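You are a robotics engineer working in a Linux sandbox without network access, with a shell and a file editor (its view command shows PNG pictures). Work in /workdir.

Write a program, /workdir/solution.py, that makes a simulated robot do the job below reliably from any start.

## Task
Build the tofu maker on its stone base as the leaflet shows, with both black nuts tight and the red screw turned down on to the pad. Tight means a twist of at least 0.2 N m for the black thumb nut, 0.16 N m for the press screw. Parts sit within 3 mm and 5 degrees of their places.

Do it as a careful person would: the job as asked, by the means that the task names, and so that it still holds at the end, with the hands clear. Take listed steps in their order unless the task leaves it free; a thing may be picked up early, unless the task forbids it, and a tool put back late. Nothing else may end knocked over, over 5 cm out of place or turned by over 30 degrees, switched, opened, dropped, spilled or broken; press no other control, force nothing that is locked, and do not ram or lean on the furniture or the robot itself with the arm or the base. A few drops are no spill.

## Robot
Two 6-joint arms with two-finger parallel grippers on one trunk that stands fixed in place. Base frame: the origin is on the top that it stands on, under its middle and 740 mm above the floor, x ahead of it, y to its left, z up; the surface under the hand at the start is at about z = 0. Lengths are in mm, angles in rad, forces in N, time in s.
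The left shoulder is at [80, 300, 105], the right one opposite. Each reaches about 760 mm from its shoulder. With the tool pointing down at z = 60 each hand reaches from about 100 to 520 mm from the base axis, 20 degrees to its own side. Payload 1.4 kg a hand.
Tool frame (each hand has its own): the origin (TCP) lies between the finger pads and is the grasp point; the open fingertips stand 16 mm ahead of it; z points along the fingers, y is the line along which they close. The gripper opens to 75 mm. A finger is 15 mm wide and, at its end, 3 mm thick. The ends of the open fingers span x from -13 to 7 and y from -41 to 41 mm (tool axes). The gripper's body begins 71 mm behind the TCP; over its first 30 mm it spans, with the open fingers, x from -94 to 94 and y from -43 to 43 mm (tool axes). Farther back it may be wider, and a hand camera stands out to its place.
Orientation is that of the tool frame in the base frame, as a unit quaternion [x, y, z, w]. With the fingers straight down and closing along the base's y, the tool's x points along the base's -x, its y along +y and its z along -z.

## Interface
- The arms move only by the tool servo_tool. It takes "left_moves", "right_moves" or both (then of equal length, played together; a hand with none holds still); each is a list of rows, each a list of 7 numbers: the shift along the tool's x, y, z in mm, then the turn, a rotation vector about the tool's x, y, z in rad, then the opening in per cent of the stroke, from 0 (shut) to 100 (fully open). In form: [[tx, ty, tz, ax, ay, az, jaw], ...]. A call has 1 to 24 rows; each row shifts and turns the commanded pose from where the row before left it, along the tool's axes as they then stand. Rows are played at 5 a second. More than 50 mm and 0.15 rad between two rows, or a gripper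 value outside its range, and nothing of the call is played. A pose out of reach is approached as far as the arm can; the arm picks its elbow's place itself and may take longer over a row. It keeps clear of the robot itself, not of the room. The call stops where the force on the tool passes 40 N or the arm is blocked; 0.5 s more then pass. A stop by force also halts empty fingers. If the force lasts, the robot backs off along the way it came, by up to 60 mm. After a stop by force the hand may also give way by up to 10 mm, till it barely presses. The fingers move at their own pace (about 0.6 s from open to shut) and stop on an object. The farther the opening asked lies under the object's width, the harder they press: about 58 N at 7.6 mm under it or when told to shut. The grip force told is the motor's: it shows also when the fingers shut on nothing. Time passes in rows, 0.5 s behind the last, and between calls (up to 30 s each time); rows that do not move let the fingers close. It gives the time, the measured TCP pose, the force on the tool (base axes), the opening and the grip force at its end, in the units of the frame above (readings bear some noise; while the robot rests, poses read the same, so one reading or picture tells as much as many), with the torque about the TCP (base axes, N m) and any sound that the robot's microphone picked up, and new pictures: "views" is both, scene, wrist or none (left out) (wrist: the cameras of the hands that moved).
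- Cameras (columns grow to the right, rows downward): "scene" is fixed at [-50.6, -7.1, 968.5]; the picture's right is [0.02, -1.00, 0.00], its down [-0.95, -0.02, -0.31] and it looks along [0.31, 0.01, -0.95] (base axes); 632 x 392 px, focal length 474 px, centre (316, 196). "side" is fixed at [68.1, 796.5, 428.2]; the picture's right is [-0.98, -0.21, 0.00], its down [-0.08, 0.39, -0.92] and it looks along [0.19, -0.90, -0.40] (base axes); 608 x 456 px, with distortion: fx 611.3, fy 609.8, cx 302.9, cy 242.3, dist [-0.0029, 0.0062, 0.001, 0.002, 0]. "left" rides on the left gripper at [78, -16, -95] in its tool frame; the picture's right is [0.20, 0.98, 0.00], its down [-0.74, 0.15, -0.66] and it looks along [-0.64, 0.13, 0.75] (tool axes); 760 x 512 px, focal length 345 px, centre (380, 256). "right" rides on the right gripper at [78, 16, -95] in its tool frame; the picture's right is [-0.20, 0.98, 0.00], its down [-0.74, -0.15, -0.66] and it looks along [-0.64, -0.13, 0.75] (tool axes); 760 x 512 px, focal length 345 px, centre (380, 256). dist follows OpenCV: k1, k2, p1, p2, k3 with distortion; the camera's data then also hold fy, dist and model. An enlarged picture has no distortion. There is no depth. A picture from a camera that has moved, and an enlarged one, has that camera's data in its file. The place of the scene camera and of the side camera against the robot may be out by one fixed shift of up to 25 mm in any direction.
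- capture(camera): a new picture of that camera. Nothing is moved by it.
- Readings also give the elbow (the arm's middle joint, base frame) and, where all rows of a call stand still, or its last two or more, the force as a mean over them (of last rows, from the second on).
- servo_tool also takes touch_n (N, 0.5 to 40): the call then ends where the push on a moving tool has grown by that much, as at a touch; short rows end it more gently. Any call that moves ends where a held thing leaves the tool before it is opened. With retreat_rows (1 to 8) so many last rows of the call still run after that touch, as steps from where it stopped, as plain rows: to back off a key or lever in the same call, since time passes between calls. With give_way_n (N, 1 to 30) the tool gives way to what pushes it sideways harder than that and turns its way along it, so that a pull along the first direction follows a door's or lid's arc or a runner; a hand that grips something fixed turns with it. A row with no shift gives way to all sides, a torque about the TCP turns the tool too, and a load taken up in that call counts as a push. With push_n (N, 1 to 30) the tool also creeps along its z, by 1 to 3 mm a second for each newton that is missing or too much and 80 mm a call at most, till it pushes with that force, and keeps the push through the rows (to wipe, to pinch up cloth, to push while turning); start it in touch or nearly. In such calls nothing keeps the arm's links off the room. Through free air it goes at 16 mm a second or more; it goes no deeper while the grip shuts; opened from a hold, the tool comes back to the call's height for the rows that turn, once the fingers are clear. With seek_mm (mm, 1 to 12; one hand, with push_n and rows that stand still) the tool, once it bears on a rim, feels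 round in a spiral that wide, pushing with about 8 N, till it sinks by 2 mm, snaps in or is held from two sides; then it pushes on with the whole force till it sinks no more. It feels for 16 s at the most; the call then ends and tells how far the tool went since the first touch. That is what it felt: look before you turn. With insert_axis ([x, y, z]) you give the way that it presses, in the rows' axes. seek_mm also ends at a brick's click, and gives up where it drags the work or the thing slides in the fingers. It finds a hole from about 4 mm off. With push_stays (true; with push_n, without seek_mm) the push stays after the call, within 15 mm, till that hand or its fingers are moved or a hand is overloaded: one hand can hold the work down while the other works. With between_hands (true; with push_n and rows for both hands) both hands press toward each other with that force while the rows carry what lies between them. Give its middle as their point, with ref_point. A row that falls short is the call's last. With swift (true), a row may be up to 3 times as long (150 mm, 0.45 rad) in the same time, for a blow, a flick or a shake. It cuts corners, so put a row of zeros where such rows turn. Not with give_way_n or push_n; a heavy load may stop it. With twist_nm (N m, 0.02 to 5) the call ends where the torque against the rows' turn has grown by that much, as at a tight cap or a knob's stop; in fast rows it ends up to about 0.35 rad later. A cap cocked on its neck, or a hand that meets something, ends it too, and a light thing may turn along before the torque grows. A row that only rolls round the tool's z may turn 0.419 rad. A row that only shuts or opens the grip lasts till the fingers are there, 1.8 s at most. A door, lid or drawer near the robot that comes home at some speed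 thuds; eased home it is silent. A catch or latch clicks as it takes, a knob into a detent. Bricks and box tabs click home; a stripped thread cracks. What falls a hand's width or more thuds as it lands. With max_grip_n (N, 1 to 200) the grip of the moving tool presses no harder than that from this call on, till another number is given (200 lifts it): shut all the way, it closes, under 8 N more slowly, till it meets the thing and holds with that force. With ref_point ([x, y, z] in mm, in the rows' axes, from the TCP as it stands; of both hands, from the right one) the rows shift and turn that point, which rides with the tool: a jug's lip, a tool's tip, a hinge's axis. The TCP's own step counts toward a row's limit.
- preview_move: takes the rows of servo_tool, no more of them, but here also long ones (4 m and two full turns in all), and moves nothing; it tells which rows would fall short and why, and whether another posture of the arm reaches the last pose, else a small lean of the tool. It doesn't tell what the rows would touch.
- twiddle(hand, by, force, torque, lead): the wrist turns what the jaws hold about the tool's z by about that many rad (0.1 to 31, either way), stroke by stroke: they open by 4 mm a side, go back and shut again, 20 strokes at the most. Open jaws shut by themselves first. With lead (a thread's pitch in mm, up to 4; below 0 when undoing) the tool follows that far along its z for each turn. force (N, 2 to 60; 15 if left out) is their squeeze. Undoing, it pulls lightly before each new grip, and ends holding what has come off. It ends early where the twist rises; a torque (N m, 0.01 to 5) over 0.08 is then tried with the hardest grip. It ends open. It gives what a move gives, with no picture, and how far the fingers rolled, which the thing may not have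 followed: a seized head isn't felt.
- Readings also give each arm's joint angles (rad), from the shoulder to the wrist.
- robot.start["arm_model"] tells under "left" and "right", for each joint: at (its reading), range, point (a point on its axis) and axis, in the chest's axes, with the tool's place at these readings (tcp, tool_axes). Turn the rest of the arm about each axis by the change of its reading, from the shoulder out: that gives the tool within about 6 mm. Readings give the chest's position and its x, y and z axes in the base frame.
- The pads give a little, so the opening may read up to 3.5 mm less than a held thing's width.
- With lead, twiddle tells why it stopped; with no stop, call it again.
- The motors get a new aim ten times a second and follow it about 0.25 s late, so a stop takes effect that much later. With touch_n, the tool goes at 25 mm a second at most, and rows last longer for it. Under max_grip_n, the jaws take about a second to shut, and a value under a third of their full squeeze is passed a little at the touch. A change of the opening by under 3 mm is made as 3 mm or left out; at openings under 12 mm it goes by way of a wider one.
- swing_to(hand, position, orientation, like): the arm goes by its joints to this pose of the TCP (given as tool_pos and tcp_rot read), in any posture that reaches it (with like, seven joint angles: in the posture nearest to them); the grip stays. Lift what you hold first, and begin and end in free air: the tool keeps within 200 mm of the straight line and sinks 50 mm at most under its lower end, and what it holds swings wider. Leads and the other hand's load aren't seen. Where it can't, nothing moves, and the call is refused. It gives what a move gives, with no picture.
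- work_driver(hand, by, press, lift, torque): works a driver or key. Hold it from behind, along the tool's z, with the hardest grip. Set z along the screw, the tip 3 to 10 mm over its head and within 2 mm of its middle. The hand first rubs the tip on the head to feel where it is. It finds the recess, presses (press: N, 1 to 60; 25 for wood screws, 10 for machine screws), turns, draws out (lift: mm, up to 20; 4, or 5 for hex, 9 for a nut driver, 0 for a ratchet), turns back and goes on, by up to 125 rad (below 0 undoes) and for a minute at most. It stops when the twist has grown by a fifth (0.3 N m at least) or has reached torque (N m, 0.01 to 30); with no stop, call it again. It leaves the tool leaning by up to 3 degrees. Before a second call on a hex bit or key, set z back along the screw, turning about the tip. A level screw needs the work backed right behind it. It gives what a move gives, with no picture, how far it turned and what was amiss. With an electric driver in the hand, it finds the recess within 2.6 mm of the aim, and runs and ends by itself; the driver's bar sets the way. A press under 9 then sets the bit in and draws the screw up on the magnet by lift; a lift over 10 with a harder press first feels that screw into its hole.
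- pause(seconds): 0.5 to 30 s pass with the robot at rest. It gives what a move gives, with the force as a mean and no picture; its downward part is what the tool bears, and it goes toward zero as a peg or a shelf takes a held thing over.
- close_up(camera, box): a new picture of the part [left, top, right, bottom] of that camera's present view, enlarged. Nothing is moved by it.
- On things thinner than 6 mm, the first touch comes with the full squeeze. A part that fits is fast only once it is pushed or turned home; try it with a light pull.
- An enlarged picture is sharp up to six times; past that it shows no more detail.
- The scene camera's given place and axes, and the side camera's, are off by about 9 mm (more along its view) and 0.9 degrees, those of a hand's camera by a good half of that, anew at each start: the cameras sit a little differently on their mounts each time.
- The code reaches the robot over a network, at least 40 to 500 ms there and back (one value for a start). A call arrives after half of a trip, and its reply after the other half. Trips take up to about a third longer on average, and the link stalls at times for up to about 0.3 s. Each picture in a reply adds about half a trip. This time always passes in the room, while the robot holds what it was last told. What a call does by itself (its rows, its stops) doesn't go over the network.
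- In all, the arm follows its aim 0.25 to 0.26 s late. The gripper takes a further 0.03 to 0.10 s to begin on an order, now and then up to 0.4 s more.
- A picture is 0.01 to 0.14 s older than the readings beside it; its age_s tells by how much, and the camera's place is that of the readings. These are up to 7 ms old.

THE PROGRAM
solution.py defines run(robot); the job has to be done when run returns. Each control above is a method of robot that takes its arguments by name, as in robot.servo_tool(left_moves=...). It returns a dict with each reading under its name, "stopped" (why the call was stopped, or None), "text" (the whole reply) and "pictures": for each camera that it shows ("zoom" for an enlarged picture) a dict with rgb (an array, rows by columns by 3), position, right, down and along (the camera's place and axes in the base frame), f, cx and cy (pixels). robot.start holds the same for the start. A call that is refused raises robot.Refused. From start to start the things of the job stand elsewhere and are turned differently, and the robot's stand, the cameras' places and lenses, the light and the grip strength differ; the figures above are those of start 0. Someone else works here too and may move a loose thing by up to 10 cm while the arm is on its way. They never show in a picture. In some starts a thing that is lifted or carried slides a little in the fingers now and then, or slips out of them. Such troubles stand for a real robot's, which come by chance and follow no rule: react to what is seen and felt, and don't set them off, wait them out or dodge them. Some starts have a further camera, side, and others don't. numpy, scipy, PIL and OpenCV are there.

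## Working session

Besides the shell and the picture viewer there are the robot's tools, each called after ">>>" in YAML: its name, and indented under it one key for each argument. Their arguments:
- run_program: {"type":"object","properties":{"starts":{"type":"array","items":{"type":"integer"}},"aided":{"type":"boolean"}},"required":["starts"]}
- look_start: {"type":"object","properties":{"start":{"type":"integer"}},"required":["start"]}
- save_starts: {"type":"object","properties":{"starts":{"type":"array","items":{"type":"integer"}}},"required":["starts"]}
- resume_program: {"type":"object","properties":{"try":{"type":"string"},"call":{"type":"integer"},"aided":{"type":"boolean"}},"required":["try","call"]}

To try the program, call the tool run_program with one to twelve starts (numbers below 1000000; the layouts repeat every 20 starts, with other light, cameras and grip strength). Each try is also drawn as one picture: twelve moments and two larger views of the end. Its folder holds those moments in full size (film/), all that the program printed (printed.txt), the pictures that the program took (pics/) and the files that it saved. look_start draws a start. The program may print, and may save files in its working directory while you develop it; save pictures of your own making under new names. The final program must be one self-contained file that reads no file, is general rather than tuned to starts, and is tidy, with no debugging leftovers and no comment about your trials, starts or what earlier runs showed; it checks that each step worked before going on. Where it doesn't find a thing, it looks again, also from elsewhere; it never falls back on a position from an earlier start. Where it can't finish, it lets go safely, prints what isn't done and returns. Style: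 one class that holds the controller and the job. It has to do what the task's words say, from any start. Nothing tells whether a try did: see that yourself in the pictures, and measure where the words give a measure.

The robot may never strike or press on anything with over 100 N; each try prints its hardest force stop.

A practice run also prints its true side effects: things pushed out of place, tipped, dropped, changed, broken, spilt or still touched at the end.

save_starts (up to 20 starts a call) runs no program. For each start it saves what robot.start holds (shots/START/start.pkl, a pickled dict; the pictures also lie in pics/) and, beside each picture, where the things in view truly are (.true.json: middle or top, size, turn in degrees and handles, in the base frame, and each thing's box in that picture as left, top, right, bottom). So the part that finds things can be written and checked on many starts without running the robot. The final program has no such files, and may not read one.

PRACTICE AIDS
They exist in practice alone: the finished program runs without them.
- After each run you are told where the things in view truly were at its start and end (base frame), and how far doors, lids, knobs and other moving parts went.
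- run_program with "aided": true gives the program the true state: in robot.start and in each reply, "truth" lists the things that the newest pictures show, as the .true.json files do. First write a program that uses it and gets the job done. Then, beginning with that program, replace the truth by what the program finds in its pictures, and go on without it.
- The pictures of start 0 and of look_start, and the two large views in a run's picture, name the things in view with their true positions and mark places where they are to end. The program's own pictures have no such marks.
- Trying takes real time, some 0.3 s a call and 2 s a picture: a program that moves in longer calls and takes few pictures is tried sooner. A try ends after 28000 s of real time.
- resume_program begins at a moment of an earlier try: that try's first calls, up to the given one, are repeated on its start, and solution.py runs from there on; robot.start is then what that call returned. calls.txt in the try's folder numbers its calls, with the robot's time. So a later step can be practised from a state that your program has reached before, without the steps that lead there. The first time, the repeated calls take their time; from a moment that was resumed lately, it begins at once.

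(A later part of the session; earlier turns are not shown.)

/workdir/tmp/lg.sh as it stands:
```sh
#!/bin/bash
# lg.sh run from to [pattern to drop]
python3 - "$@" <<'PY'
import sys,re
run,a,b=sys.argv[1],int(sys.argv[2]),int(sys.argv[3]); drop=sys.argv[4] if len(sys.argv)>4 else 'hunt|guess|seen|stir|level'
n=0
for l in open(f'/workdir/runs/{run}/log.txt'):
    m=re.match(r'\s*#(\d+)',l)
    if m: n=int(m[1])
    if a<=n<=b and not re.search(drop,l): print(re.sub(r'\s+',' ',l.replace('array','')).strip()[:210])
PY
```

```bash
cd /workdir && cat tmp/p2.py tmp/prev2.py; tmp/lg.sh 042_start202 206 270 'hunt|guess|level' | cut -c1-170 | sed -n '1,200p' | grep -v -E "^#[0-9]+ (left|right) at" | head -48
```

```text
def run(robot):
    s=Dev(robot); rec=[]; rng=np.random.default_rng(1)
    L,R=s.arms
    for a in s.arms:
        side=1 if a is L else -1
        s.follow(a,np.array(s.rise(a,a.angles,225)),35)
        s.travel(a,hand_pose((290, side * 370, 225), side * 10 * DEG, 22 * DEG))
    n=0
    while n<900:
        a=s.arms[int(n%4==3)]; side=1 if a is L else -1
        near=rng.random()<0.7
        p=(rng.uniform(60,260),side*rng.uniform(100,420),rng.uniform(15,330)) if near else (rng.uniform(60,480),side*rng.uniform(-200,400),rng.uniform(15,340))
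        T=hand_pose(p,rng.uniform(-3.1,3.1),rng.uniform(-20,55)*DEG)
        q=angles_for(a,T)
        if q is None: continue
        n+=1
        q0=solve_joints(a.linkage,a.command,a.angles)
        path=[q0+(q-q0)*u for u in 1-(1-np.arange(1,25)/24)**1.5]
        poses=[a.command]+[forward(a.linkage,x)[0] for x in path]
        rows=[[*map(float,between(A,B)),100.0] for A,B in zip(poses,poses[1:])]
        try: r=robot.preview_move(**{a.hand+'_moves':rows})
        except Exception as e: r={'text':'REFUSED '+str(e)}
        rec.append((a.hand,np.array(path),r['text']))
    pickle.dump((rec,{k:v for k,v in robot.start.items()}),open('prev.pkl','wb'))
    print(rec[0][2][:300])
from dev import *
import re,collections
rec,st=pickle.load(open('/workdir/runs/028_start46/prev.pkl','rb'))
s=Dev(FakeRobot(st))
def seg(P,a,b):
    u=np.clip((P-a)@(b-a)/((b-a)@(b-a)),0,1); d=np.linalg.norm(P-a-u[:,None]*(b-a),axis=1); return d.min()
def feats(a,q):
    T,J,_=forward(a.linkage,q)
    parts={'fing':np.vstack([apply(T@pose(Y*sd*37.5),FINGERS[sd].skin) for sd in(1,-1)]),'palm':apply(T,PALM.skin),'lens':apply(T,a.lens.shape.skin),'wrist':J[4:]}
    segs={'foot':(J[0]*(1,1,0),J[0]*(1,1,0)+Z*105),'upper':(J[1],J[2]),'mast':(np.zeros(3),Z*400)}
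    return {(p,g):seg(P,*S) for p,P in parts.items() for g,S in segs.items()}
ok=[];bad=[];info=[]
for h,p,t in rec:
    a=getattr(s,h); m=re.search(r'\(row (\d+): ([^;]*);',t)
    if m and 'body' in t:
        i=int(m.group(1))-1; bad.append(feats(a,p[i])); ok.append(feats(a,p[i-1])); info.append((h,p[i]/DEG,forward(a.linkage,p[i])[0][:3,3]))
    elif not m: ok.append(feats(a,p[-1]))
keys=list(ok[0]); O=np.array([[f[k] for k in keys] for f in ok]); B=np.array([[f[k] for k in keys] for f in bad])
for j,k in enumerate(keys): print(k,np.percentile(O[:,j],[0,.5,2,5]),np.percentile(B[:,j],[0,10,30,50]))
pickle.dump((keys,O,B,info),open('prev2.pkl','wb'))
# greedy cover
th=O.min(0).copy()
while True:
    un=~(B<th).any(1)
    print('uncovered',un.sum(),'false',(O<th).any(1).sum(),th)
    if un.sum()==0: break
    best=None
    for j in range(len(keys)):
        for t in np.sort(B[un,j])[:40]+.1:
            t2=th.copy(); t2[j]=t
            gain=un.sum()-(~(B<t2).any(1)).sum(); cost=(O<t2).any(1).sum()-(O<th).any(1).sum()
            if best is None or gain/(cost+3)>best[0]: best=(gain/(cost+3),t2)
    th=best[1]
#206 t=516.7 cpu0.5 seen B55(1 0 0) Bm75(1 -0 -0) L6! L53(1 -0 0) S79(2 -1 -0) N58(2 -0 -0) P19!
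LEAD 3 [352.6 192.7 59.2] [ 0.1 -0. 1. ] 0.76 188 0.26
FOUND short wall [352.6 192.7 59.2] z axis [0.05, -0.0, 1.0] 0.76 (1 -0 0 tilt3)
INSTALL short wall call 206 t 516.7 cpu 96
MOVE short wall left 12 0.0 [-10. 0. 58.] None
PICK left short wall [352.6 192.7 59.2]
#209 t=526.1 cpu0.4 seen B80(2 0 -0) Bm49(2 -0 -0) L8! L84(1 -0 -0) Sc63(2 1 -1) N84(2 -1 -0) P94(1 -0 -0) S80(1 -0 0 tilt3)
#210 t=528.7 cpu0.4 seen B81(2 0 -0) Bm92(2 -0 -0) L10! L87(1 -0 -0) Sc59(2 1 -1) N83(2 -1 -0) P94(1 -0 -0) S84(2 -0 -0 tilt3)
#211 t=531.2 cpu0.4 seen B86(2 0 -0) Bm95(2 -0 -0) L14! L88(1 -0 -0) Sc55(2 1 -1) N85(2 -1 -0) P95(1 -0 -0) S81(2 -0 -0 tilt3)
#213 held short wall 0.85 op 11.1 grip 52.8 [-0.1 0. 0.1 0.2 0. -0.2] (2 -1 0 tilt3)
#213 t=535.6 cpu0.3 seen B80(2 -0 -0) Bm78(2 -0 -0) L6! L79(1 -1 -0) Sc60(2 1 -1) N78(2 -1 -0) P94(1 -0 -0)
#216 held short wall 0.88 op 11.1 grip 53.0 [ 0. 0. -0. -0.1 -0.1 -0.1] (2 -1 0)
#216 t=540.2 cpu0.3 seen B80(2 -0 -0) Bm54(2 -0 -0) L9! L78(1 -1 -0) Sc65(2 1 -1) N82(2 -1 -0) P94(1 -1 -0)
#217 held short wall 0.87 op 11.1 grip 53.0 [-0. 0. 0.1 -0.1 0. -0. ] (1 -0 -0)
#217 t=541.9 cpu0.3 seen B76(2 0 -0) Bm63(2 -0 -0) L7! L89(1 -1 -0) Sc62(2 1 -1) N82(2 -1 -0) P95(1 -0 -0)
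#222 held short wall 0.85 op 11.1 grip 53.2 [-0. -0. 0.1 -0.1 -0. -0. ] (1 -0 -0 tilt1)
#222 t=549.8 cpu0.3 seen B80(2 -0 -0) Bm71(2 -0 -0) L7! L7! Sc60(2 1 -1) N81(2 -1 -0) P60(1 -1 -0 tilt1)
sunk [ 5. -2. 55.2 -0.4 -1.3 0. ] [-0.3 1.4 2.1]
stir 4.0 [0. 0.] [-3.7 -1.5] [-6.1 0.3 49.5 0.7 1.1 -0.1] [-0.2 1.8 -0.7]
#233 held short wall 0.74 op 11.1 grip 52.9 [-0.2 -0. 0.1 -0. -0.2 -0. ] (2 -1 -1 tilt1)
#233 t=566.8 cpu0.3 seen B77(2 -0 -0) Bm85(-0 -0 -0) L7! L10! Sc60(2 1 -1) N78(2 -1 -0)
sunk [ 4.6 -1.5 20.5 -0.3 -1. -0.1] [ 1.1 -0.8 5.5]
stir 4.0 [0. 0.] [-3.6 -1.8] [ 2.3 -1.5 20.7 0. -1. 0.2] [-0.6 1.2 0.4]
stir 4.0 [0. 0.] [ 1.8 -3.6] [ 4.3 -1.2 20.7 0.5 -0.4 0.3] [-2.3 0. 1.7]
stir 4.0 [0. 0.] [3.6 1.8] [ 4.8 -0.8 20.4 -0.4 -0. -0.3] [ 2. -1.7 3.3]
stir 4.0 [0. 0.] [-1.8 3.6] [ 1.9 0.6 20.5 -0.6 -0.8 -0.1] [ 3.6 -0.1 1.5]
#238 held short wall 0.73 op 11.1 grip 52.7 [-0.2 0. 0.1 -0. -0. -0. ] (2 0 -1 tilt1)
#238 t=577.3 cpu0.3 seen B81(2 -0 -0) Bm90(-0 -0 -0) L7! L75(1 -1 -0 tilt1) Sc62(1 1 -1) N89(2 -1 -0)
#239 held short wall 0.75 op 11.1 grip 52.8 [ 0.1 -0. 0. -0. 0.1 -0. ] (2 -1 -0)
#239 t=579.1 cpu0.4 seen B82(2 -0 -0) Bm95(0 -0 -0) L8! L85(1 -1 -0) Sc60(1 1 -1) N87(2 -1 -0) P75(1 -1 0)
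TROUBLE 239 the short wall does not go in
#241 held short wall 0.85 op 11.1 grip 52.5 [ 0.2 0. -0. -0.1 0.1 0. ] (1 0 -0 tilt3)
#241 t=582.8 cpu0.3 seen B83(2 0 -0) Bm86(0 -0 -0) L17! Sc69(1 1 -1) N86(2 -1 -0) P85(2 -1 -0)
#242 held short wall 0.83 op 11.1 grip 52.8 [ 0. -0. 0. -0. 0.1 -0. ] (2 0 -1 tilt3)
#242 t=584.5 cpu0.3 seen B81(2 0 -0) Bm86(1 -0 -0) L18! Sc66(1 1 -1) N86(2 -1 -0) P87(2 -1 -0)
#262 held short wall 0.77 op 11.1 grip 52.6 [-0.3 0.3 1. 0.4 0.2 -0.2] (2 -0 -2 tilt3)
#262 t=615.2 cpu0.4 seen B80(2 0 -0) Bm96(1 -0 -0) L17! L87(1 -0 -0) Sc55(1 1 -1) N88(2 -1 -0) P92(2 -1 0)
sunk [-0.4 0.1 -1.1 -0.4 0.6 -0. ] [-0.2 -0.8 1.9]
#268 t=628.8 cpu0.5 seen B56(2 0 -0) Bm83(1 0 -0) Bd82(0 0 0) L4! L76(1 -1 -0) S66(2 -1 -0) Sc60(1 1 -1) N87(2 -1 -0) S76!
INSPECT short wall 0.78 43 [-0.9 0.4 -1.6 0. 3.3 0.6] [0.78]
#270 t=635.3 cpu0.3 seen B73(2 0 -0) Bm68(1 0 -0) L16! L75(1 -1 -0) Sc58(1 1 -1) P81(2 -1 -0) S76!
INSPECT short wall 0.84 140 [-0.8 -0.2 -1.7 -0.5 3.4 0.5] [0.84]
#270 t=635.3 cpu0.3 seen B73(2 0 -0) Bm68(1 0 -0) L15! L73(1 -1 -0) Sc58(1 1 -1) P81(2 -1 -0) S88(1 -0 -0 tilt7)
```

```bash
cd /workdir; cat build.sh; wc -l src/*; cat src/a_doc* src/a_math* src/b_shape* src/c_parts*
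```

```text
#!/bin/bash
# build.sh final | build.sh <dev file>
cd /workdir
if [ "$1" = final ]; then cat src/*.py | grep -v '^ *log(' > solution.py; else cat $(ls src/*.py | grep -v z_run) tmp/devjob.py "$1" > solution.py; fi
python3 -m py_compile solution.py && wc -l solution.py
     6 src/a_doc.py
   105 src/a_math.py
   135 src/b_shape.py
   147 src/c_parts.py
   237 src/d_fit.py
   244 src/e_arm.py
   247 src/f_find.py
   448 src/g_core.py
   270 src/h_find.py
   323 src/i_handle.py
   139 src/j_turn.py
   103 src/k_job.py
     4 src/z_run.py
  2408 total
"""Builds the tofu maker: plate, long walls, short walls, board, pad, beam, both nuts and the press screw.

The parts are found by their tops in the scene camera's picture and then followed by fitting their edges to every
picture of the hand cameras. The same fits tell how far each arm truly is from its readings. Each step is checked
in a picture before the next begins, and after a mishap the job goes on from what is then seen.
"""
import itertools
from contextlib import suppress
from functools import cache, partial
from types import SimpleNamespace

import cv2
import numpy as np
from scipy.linalg import block_diag
from scipy.spatial import ConvexHull
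from scipy.spatial.transform import Rotation

X, Y, Z = np.eye(3)
DEG = np.pi / 180


# ---------------------------------------------------------------- rigid motions

def unit(v):
    v = np.asarray(v, float)
    return v / np.maximum(np.linalg.norm(v, axis=-1, keepdims=True), 1e-12)


def dot(a, b):
    return np.einsum("...i,...i->...", a, b)


def cross(a, b):
    a, b = np.asarray(a, float), np.asarray(b, float)
    return a[..., [1, 2, 0]] * b[..., [2, 0, 1]] - a[..., [2, 0, 1]] * b[..., [1, 2, 0]]


def turn(vector):
    return cv2.Rodrigues(np.asarray(vector, float))[0]


def turn_vector(matrix):
    return Rotation.from_matrix(matrix).as_rotvec()


def pose(place=(0, 0, 0), axes=None):
    T = np.eye(4)
    T[:3, 3] = place
    if axes is not None:
        T[:3, :3] = axes
    return T


def flat_pose(x, y, z=0.0, yaw=0.0):
    return pose((x, y, z), turn(Z * yaw))


def inverse(T):
    return pose(-T[:3, :3].T @ T[:3, 3], T[:3, :3].T)


def apply(T, points):
    return np.asarray(points, float) @ T[:3, :3].T + T[:3, 3]


def nudged(T, step):
    """T after a shift and a turn along its own axes."""
    return T @ pose(step[:3], turn(step[3:]))


def between(A, B):
    """The shift and turn, along A's axes, that lead from A to B."""
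    D = inverse(A) @ B
    return np.r_[D[:3, 3], turn_vector(D[:3, :3])]


def shifted(T, shift):
    return pose(T[:3, 3] + shift, T[:3, :3])


def backed(tool, by, slant):
    """A tool's pose drawn back: along its fingers for as far as slant, and straight up from there."""
    return shifted(tool @ pose(-Z * min(by, slant)), Z * max(by - slant, 0))


def yaw_of(T):
    return np.arctan2(T[1, 0], T[0, 0])


def wrap(angle, period=2 * np.pi):
    return (angle + period / 2) % period - period / 2


def spread(*sigmas):
    """A pose covariance from three sigmas in mm and three in degrees."""
    return np.diag((np.array(sigmas, float) * [1, 1, 1, DEG, DEG, DEG]) ** 2)


def carrier(T):
    """The matrix that turns a small motion of a frame into that of a frame that rides on it at T."""
    R = T[:3, :3].T
    return np.block([[R, R @ cross(T[:3, 3], np.eye(3))], [np.zeros((3, 3)), R]])


def carried(cov, T):
    return carrier(T) @ cov @ carrier(T).T


def levelled(T, height):
    return flat_pose(*T[:2, 3], height, yaw_of(T))


# ---------------------------------------------------------------- shapes
# A shape is a list of short edge pieces, which are matched with the pictures,
# and a list of convex solids, which hide what lies behind them.

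CONVEX, CONCAVE, TUBE = range(3)
PIECE_MM = 4.0


def new_shape():
    return SimpleNamespace(rows=[], solids=[], skins=[])


def add_pieces(shape, points, tangents, face_a, face_b, length, radius, kind, weight):
    n = len(points)
    vectors = [np.broadcast_to(v, (n, 3)) for v in (points, tangents, face_a, face_b)]
    shape.rows.append(np.hstack(vectors + [np.tile([length, radius, kind, weight], (n, 1))]))


def add_line(shape, start, end, face_a, face_b, radius=0.0, kind=CONVEX, weight=1.0):
    start, end = np.array(start, float), np.array(end, float)
    along = unit(end - start)
    length = np.linalg.norm(end - start) - 2 * (0.5 if kind == TUBE else radius + 0.3)
    n = max(1, round(length / PIECE_MM))
    offsets = ((np.arange(n) + 0.5) / n - 0.5) * length
    add_pieces(shape, (start + end) / 2 + offsets[:, None] * along, along, unit(face_a), unit(face_b),
               length / n, radius, kind, weight)


def add_rim(shape, centre, size, face_a, face_b, radius=0.0, kind=CONVEX, weight=1.0):
    """A level circle; its two faces are given as (outward, upward)."""
    n = int(np.clip(round(size * 2), 8, 24))
    angles = (np.arange(n) + 0.5) * 2 * np.pi / n
    out = np.c_[np.cos(angles), np.sin(angles), np.zeros(n)]
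    a, b = (unit(out * face[0] + Z * face[1]) for face in (face_a, face_b))
    add_pieces(shape, centre + out * size, cross(Z, out), a, b, 2 * np.pi * size / n, radius, kind, weight)


def add_solid(shape, corners):
    """A convex solid: its planes, and points all along its edges."""
    corners = np.array(corners, float)
    hull = ConvexHull(corners)
    planes = hull.equations.round(6)
    skin = [corners[hull.vertices]]
    for face, neighbours in enumerate(hull.neighbors):
        for k, other in enumerate(neighbours):
            if face < other and planes[face, :3] @ planes[other, :3] < 0.9999:
                a, b = corners[np.delete(hull.simplices[face], k)]
                skin.append(np.linspace(a, b, int(np.linalg.norm(b - a) / 7) + 2)[1:-1])
    shape.solids.append(np.unique(planes, axis=0))
    shape.skins.append(np.vstack(skin))


def box_corners(low, high):
    return np.array([(x, y, z) for x in (low[0], high[0]) for y in (low[1], high[1]) for z in (low[2], high[2])], float)


def add_prism(shape, outline, axes, span, radius=0.0, weight=1.0):
    """The edges of a counter-clockwise outline, drawn out along the third axis."""
    u, v, w = axes
    corners = [u * a + v * b for a, b in outline]
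    sides = [unit(corners[(i + 1) % len(corners)] - c) for i, c in enumerate(corners)]
    normals = [u * (side @ v) - v * (side @ u) for side in sides]
    for i, corner in enumerate(corners):
        following = corners[(i + 1) % len(corners)]
        for level, face in zip(span, (-w, w)):
            add_line(shape, corner + w * level, following + w * level, normals[i], face, radius, weight=weight)
        convex = sides[i] @ normals[i - 1] < 0
        add_line(shape, corner + w * span[0], corner + w * span[1], normals[i - 1], normals[i],
                 radius if convex else 0.0, CONVEX if convex else CONCAVE, weight)


def add_box(shape, centre, size, radius=0.0, weight=1.0):
    """A box that stands on the given centre of its underside."""
    low = np.array(centre, float) - [size[0] / 2, size[1] / 2, 0]
    high = low + size
    outline = [(low[0], low[1]), (high[0], low[1]), (high[0], high[1]), (low[0], high[1])]
    add_prism(shape, outline, (X, Y, Z), (low[2], high[2]), radius, weight)
    add_solid(shape, box_corners(low, high))


def add_turned(shape, foot, profile, radius=0.0, weight=1.0):
    """An upright turned part, from its (radius, height) profile, bottom first."""
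    foot = np.array(foot, float)
    faces = [(0, -1)] + [unit([b[1] - a[1], a[0] - b[0]]) for a, b in zip(profile, profile[1:])] + [(0, 1)]
    for i, (size, height) in enumerate(profile):
        add_rim(shape, foot + Z * height, size, faces[i], faces[i + 1], radius, weight=weight)
    for (size, low), (next_size, high) in zip(profile, profile[1:]):
        if size == next_size:
            for side in (X, -X):
                add_line(shape, foot + Z * low, foot + Z * high, side, side, size, TUBE, weight)
    angles = np.arange(12) * np.pi / 6
    add_solid(shape, [foot + (size * np.cos(a), size * np.sin(a), height) for size, height in profile for a in angles])


def add_hole(shape, centre, size, up=1, weight=1.0):
    add_rim(shape, np.array(centre, float), size, (0, up), (-1, 0), weight=weight)


def ball_round(points):
    centre = (points.min(0) + points.max(0)) / 2
    return centre, np.linalg.norm(points - centre, axis=1).max()


def finished(shape):
    rows = np.vstack(shape.rows) if shape.rows else np.zeros((0, 16))
    skin = np.vstack(shape.skins)
    points = np.random.default_rng(0).uniform(skin.min(0), skin.max(0), (2000, 3))
    inner = points[np.any([(points @ planes[:, :3].T + planes[:, 3]).max(1) < 0 for planes in shape.solids], axis=0)]
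    return SimpleNamespace(point=rows[:, 0:3], tangent=rows[:, 3:6], face_a=rows[:, 6:9], face_b=rows[:, 9:12],
                           length=rows[:, 12], radius=rows[:, 13], kind=rows[:, 14], weight=rows[:, 15],
                           solids=shape.solids, skins=shape.skins, balls=[ball_round(s) for s in shape.skins],
                           skin=skin, inner=inner[:100], ball=ball_round(skin))


def distance_to(shape, points, limit):
    """How near the points (in the shape's frame) come to its solids, up to the limit."""
    for planes, (centre, size) in zip(shape.solids, shape.balls):
        near = points[dot(points - centre, points - centre) < (size + max(limit, 0)) ** 2]
        if len(near):
            limit = min(limit, (near @ planes[:, :3].T + planes[:, 3]).max(1).min())
    return limit


def distance_between(a, pose_a, b, pose_b, limit):
    """The gap between two shapes, up to the limit; below 0 where they overlap."""
    T = inverse(pose_a) @ pose_b
    if np.linalg.norm(apply(T, b.ball[0]) - a.ball[0]) > a.ball[1] + b.ball[1] + max(limit, 0):
        return limit
    return distance_to(b, apply(inverse(T), a.skin), distance_to(a, apply(T, b.skin), limit))


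def distance_to_line(points, start, end):
    along = np.clip((points - start) @ (end - start) / dot(end - start, end - start), 0, 1)
    return np.linalg.norm(points - start - along[:, None] * (end - start), axis=1).min()

# ---------------------------------------------------------------- the kit and the gripper
# Each part's frame lies in the middle of its underside, x along its length.

SLAB_TOP, POST_X, SHOULDER, POST_TOP = 32.0, 108.0, 142.0, 176.0
LONG_WALL_Y, SHORT_WALL_X, WALL_HEIGHT = 37.0, 61.0, 60.0


def base_shape():
    s = new_shape()
    add_box(s, (0, 0, 0), (250, 130, SLAB_TOP), 3.0, 0.7)
    for side in (-1, 1):
        add_turned(s, (side * POST_X, 0, 0), [(7.5, SLAB_TOP), (7.5, SHOULDER)])
        add_turned(s, (side * POST_X, 0, 0), [(4, SHOULDER), (4, POST_TOP - 1), (3, POST_TOP)])
        add_turned(s, (side * 30, 0, SLAB_TOP), [(4, 0), (4, 7.5), (2.5, 9)])
        add_box(s, (0, side * 46.8, SLAB_TOP), (90, 5.5, 8), 1.3, 0.6)
        for end in (-1, 1):
            add_box(s, (end * 89, side * LONG_WALL_Y, SLAB_TOP), (5.5, 20, 8), 1.3, 0.6)
    return finished(s)


def plate_shape():
    s = new_shape()
    add_box(s, (0, 0, 0), (108, 60, 12), 0.6)
    for side in (-1, 1):
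        add_hole(s, (side * 30, 0, 12), 4.8)
        for k in range(-3, 4):
            add_hole(s, (k * 15, side * 18, 12), 1.8)
    return finished(s)


def wall_shape(length, notch_x, notches_up):
    end, inner, outer, top, floor = length / 2, notch_x - 6.5, notch_x + 6.5, WALL_HEIGHT, 29.5
    half = [(end, 0), (end, top), (outer, top), (outer, floor), (inner, floor), (inner, top)]
    ring = half + [(-x, z) for x, z in half[::-1]]
    blocks = [(-end, end, 0, floor), (-inner, inner, floor, top), (outer, end, floor, top), (-end, -outer, floor, top)]
    if not notches_up:
        ring = [(x, top - z) for x, z in ring[::-1]]
        blocks = [(a, b, top - high, top - low) for a, b, low, high in blocks]
    s = new_shape()
    add_prism(s, ring, (X, Z, Y), (-6, 6), 0.6)
    for a, b, low, high in blocks:
        add_solid(s, box_corners((a, -6, low), (b, 6, high)))
    return finished(s)


def board_shape():
    s = new_shape()
    add_box(s, (0, 0, 0), (107, 59, 12), 2.0)
    add_box(s, (0, 0, 12), (148, 22, 20), 2.0)
    add_turned(s, (0, 0, 32), [(4, 0), (4, 6.5), (2.5, 8)])
    return finished(s)


def pad_shape():
    s = new_shape()
    add_turned(s, (0, 0, 0), [(14, 0), (14, 14.5), (12.5, 16)])
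    add_hole(s, (0, 0, 0), 4.5, -1, 2.0)
    return finished(s)


def beam_shape():
    s = new_shape()
    add_box(s, (0, 0, 0), (246, 30, 20))
    for x, size in ((-POST_X, 4.6), (0, 5.3), (POST_X, 4.6)):
        add_hole(s, (x, 0, 20), size, weight=2.0)
    return finished(s)


def nut_shape():
    s = new_shape()
    add_turned(s, (0, 0, 0), [(8, 0), (8, 5)], weight=0.5)
    add_turned(s, (0, 0, 0), [(12.75, 5), (12.75, 16)])
    add_hole(s, (0, 0, 16), 4.25)
    add_hole(s, (0, 0, 0), 4.25, -1)
    return finished(s)


def screw_shape():
    s = new_shape()
    add_turned(s, (0, 0, 0), [(4.7, 0), (4.7, 52)], weight=0.7)
    angles = (np.arange(48) + 0.5) * np.pi / 24
    size, rate = 19.25 + 2.6 * np.cos(6 * angles), -15.6 * np.sin(6 * angles)
    out = np.c_[np.cos(angles), np.sin(angles), np.zeros(48)]
    tangent = unit(out * rate[:, None] + cross(Z, out) * size[:, None])
    for height, face, radius in ((52, -Z, 0.5), (70, Z, 1.0)):
        add_pieces(s, out * size[:, None] + Z * height, tangent, cross(tangent, Z), face, 2.9, radius, CONVEX, 1.0)
    for lobe in range(6):
        axes = turn(Z * lobe * np.pi / 3)
        for side in (X, -X):
            add_line(s, axes @ (17.6, 0, 52), axes @ (17.6, 0, 69), side, side, 4.25, TUBE)
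        lump = [(0, -8), (0, 8), (14, -8), (14, 8), (21.5, -1.5), (21.5, 1.5)]
        add_solid(s, [axes @ (x, y, z) for x, y in lump for z in (52, 70)])
    return finished(s)


def hull_shape(*hulls):
    s = new_shape()
    for corners in hulls:
        add_solid(s, corners)
    return finished(s)


def finger_shape(side):
    """A finger with its pad in the plane y = 0."""
    s = new_shape()
    flip = np.array([1, side, 1])
    tip_in, tip_out, tip_back = (5.7, 0, 14.9), (5.7, 2.8, 14.9), (-6.9, 0, 14.9)
    knee, root_out, root_in, heel = (5.9, 7.5, -12.1), (5.8, 19.8, -41.1), (12.4, 2.8, -41.1), (-46.5, 1.8, -31.1)
    for start, end, faces in ((tip_in, root_in, (X, -Y)), (tip_out, knee, (X, Y)), (knee, root_out, (X, Y)),
                              (tip_in, tip_out, (X, Z)), (tip_in, tip_back, (-Y, Z)), (tip_back, heel, (-Y, Z - X))):
        start, end = flip * start, flip * end
        along = unit(end - start)
        add_line(s, start, end, *(flip * face - along * (flip * face @ along) for face in faces))
    levels = [(16, -7, 7, 0, 3), (-11, -29, 8, 0, 7.5), (-34, -50, 10, 1, 18), (-50, -76, 12, 1, 26), (-71, -94, 14, 1, 33)]
    for pair in zip(levels, levels[1:]):
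        add_solid(s, [flip * (x, y, z) for z, back, front, inner, outer in pair
                      for x in (back, front) for y in (inner, outer)])
    return finished(s)


def palm_shape():
    angles = np.arange(8) * np.pi / 4
    motor = [(-44 + 34 * np.cos(a), 34 * np.sin(a), z) for a in angles for z in (-90, -200)]
    return hull_shape(box_corners((-94, -43, -92), (7, 43, -71)), box_corners((-90, -17, -112), (-70, 17, -90)), motor)


def lens_shape(side):
    """The hand camera on its stalk; side is the sign of its y."""
    axes = np.array([[-0.203 * side, 0.979, 0], [-0.738, -0.153 * side, -0.657], [-0.643, -0.133 * side, 0.754]])
    cube = box_corners((-12, -12, -25), (12, 12, 0)) @ axes + (78, 16 * side, -95)
    stalk = np.vstack([box_corners((-6, -6, -6), (6, 6, 6)) + end for end in ((-15, 0, -135), (80, 17 * side, -112))])
    return hull_shape(cube, stalk)


FINGERS = {side: finger_shape(side) for side in (1, -1)}
PALM = palm_shape()
LENSES = {"left": lens_shape(-1), "right": lens_shape(1)}
HAND_CORNERS = np.vstack([shape.skin[ConvexHull(shape.skin).vertices] for shape in (PALM, *LENSES.values())])
SHAPES = {"base": base_shape(), "plate": plate_shape(), "board": board_shape(), "pad": pad_shape(),
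          "long wall": wall_shape(170, SHORT_WALL_X, True), "short wall": wall_shape(120, LONG_WALL_Y, False),
          "beam": beam_shape(), "nut": nut_shape(), "screw": screw_shape()}

# What a part that stands raised at the start stands in: a stretch of the rack, or the screw's stand at any turn.
RACK = hull_shape(box_corners((-32, -22, 0), (32, 22, 20)))
STAND = hull_shape([(34 * np.cos(a), 34 * np.sin(a), z) for a in np.arange(12) * np.pi / 6 for z in (0, 32)])
HOLDERS = {"long wall": RACK, "short wall": RACK, "screw": STAND}
```

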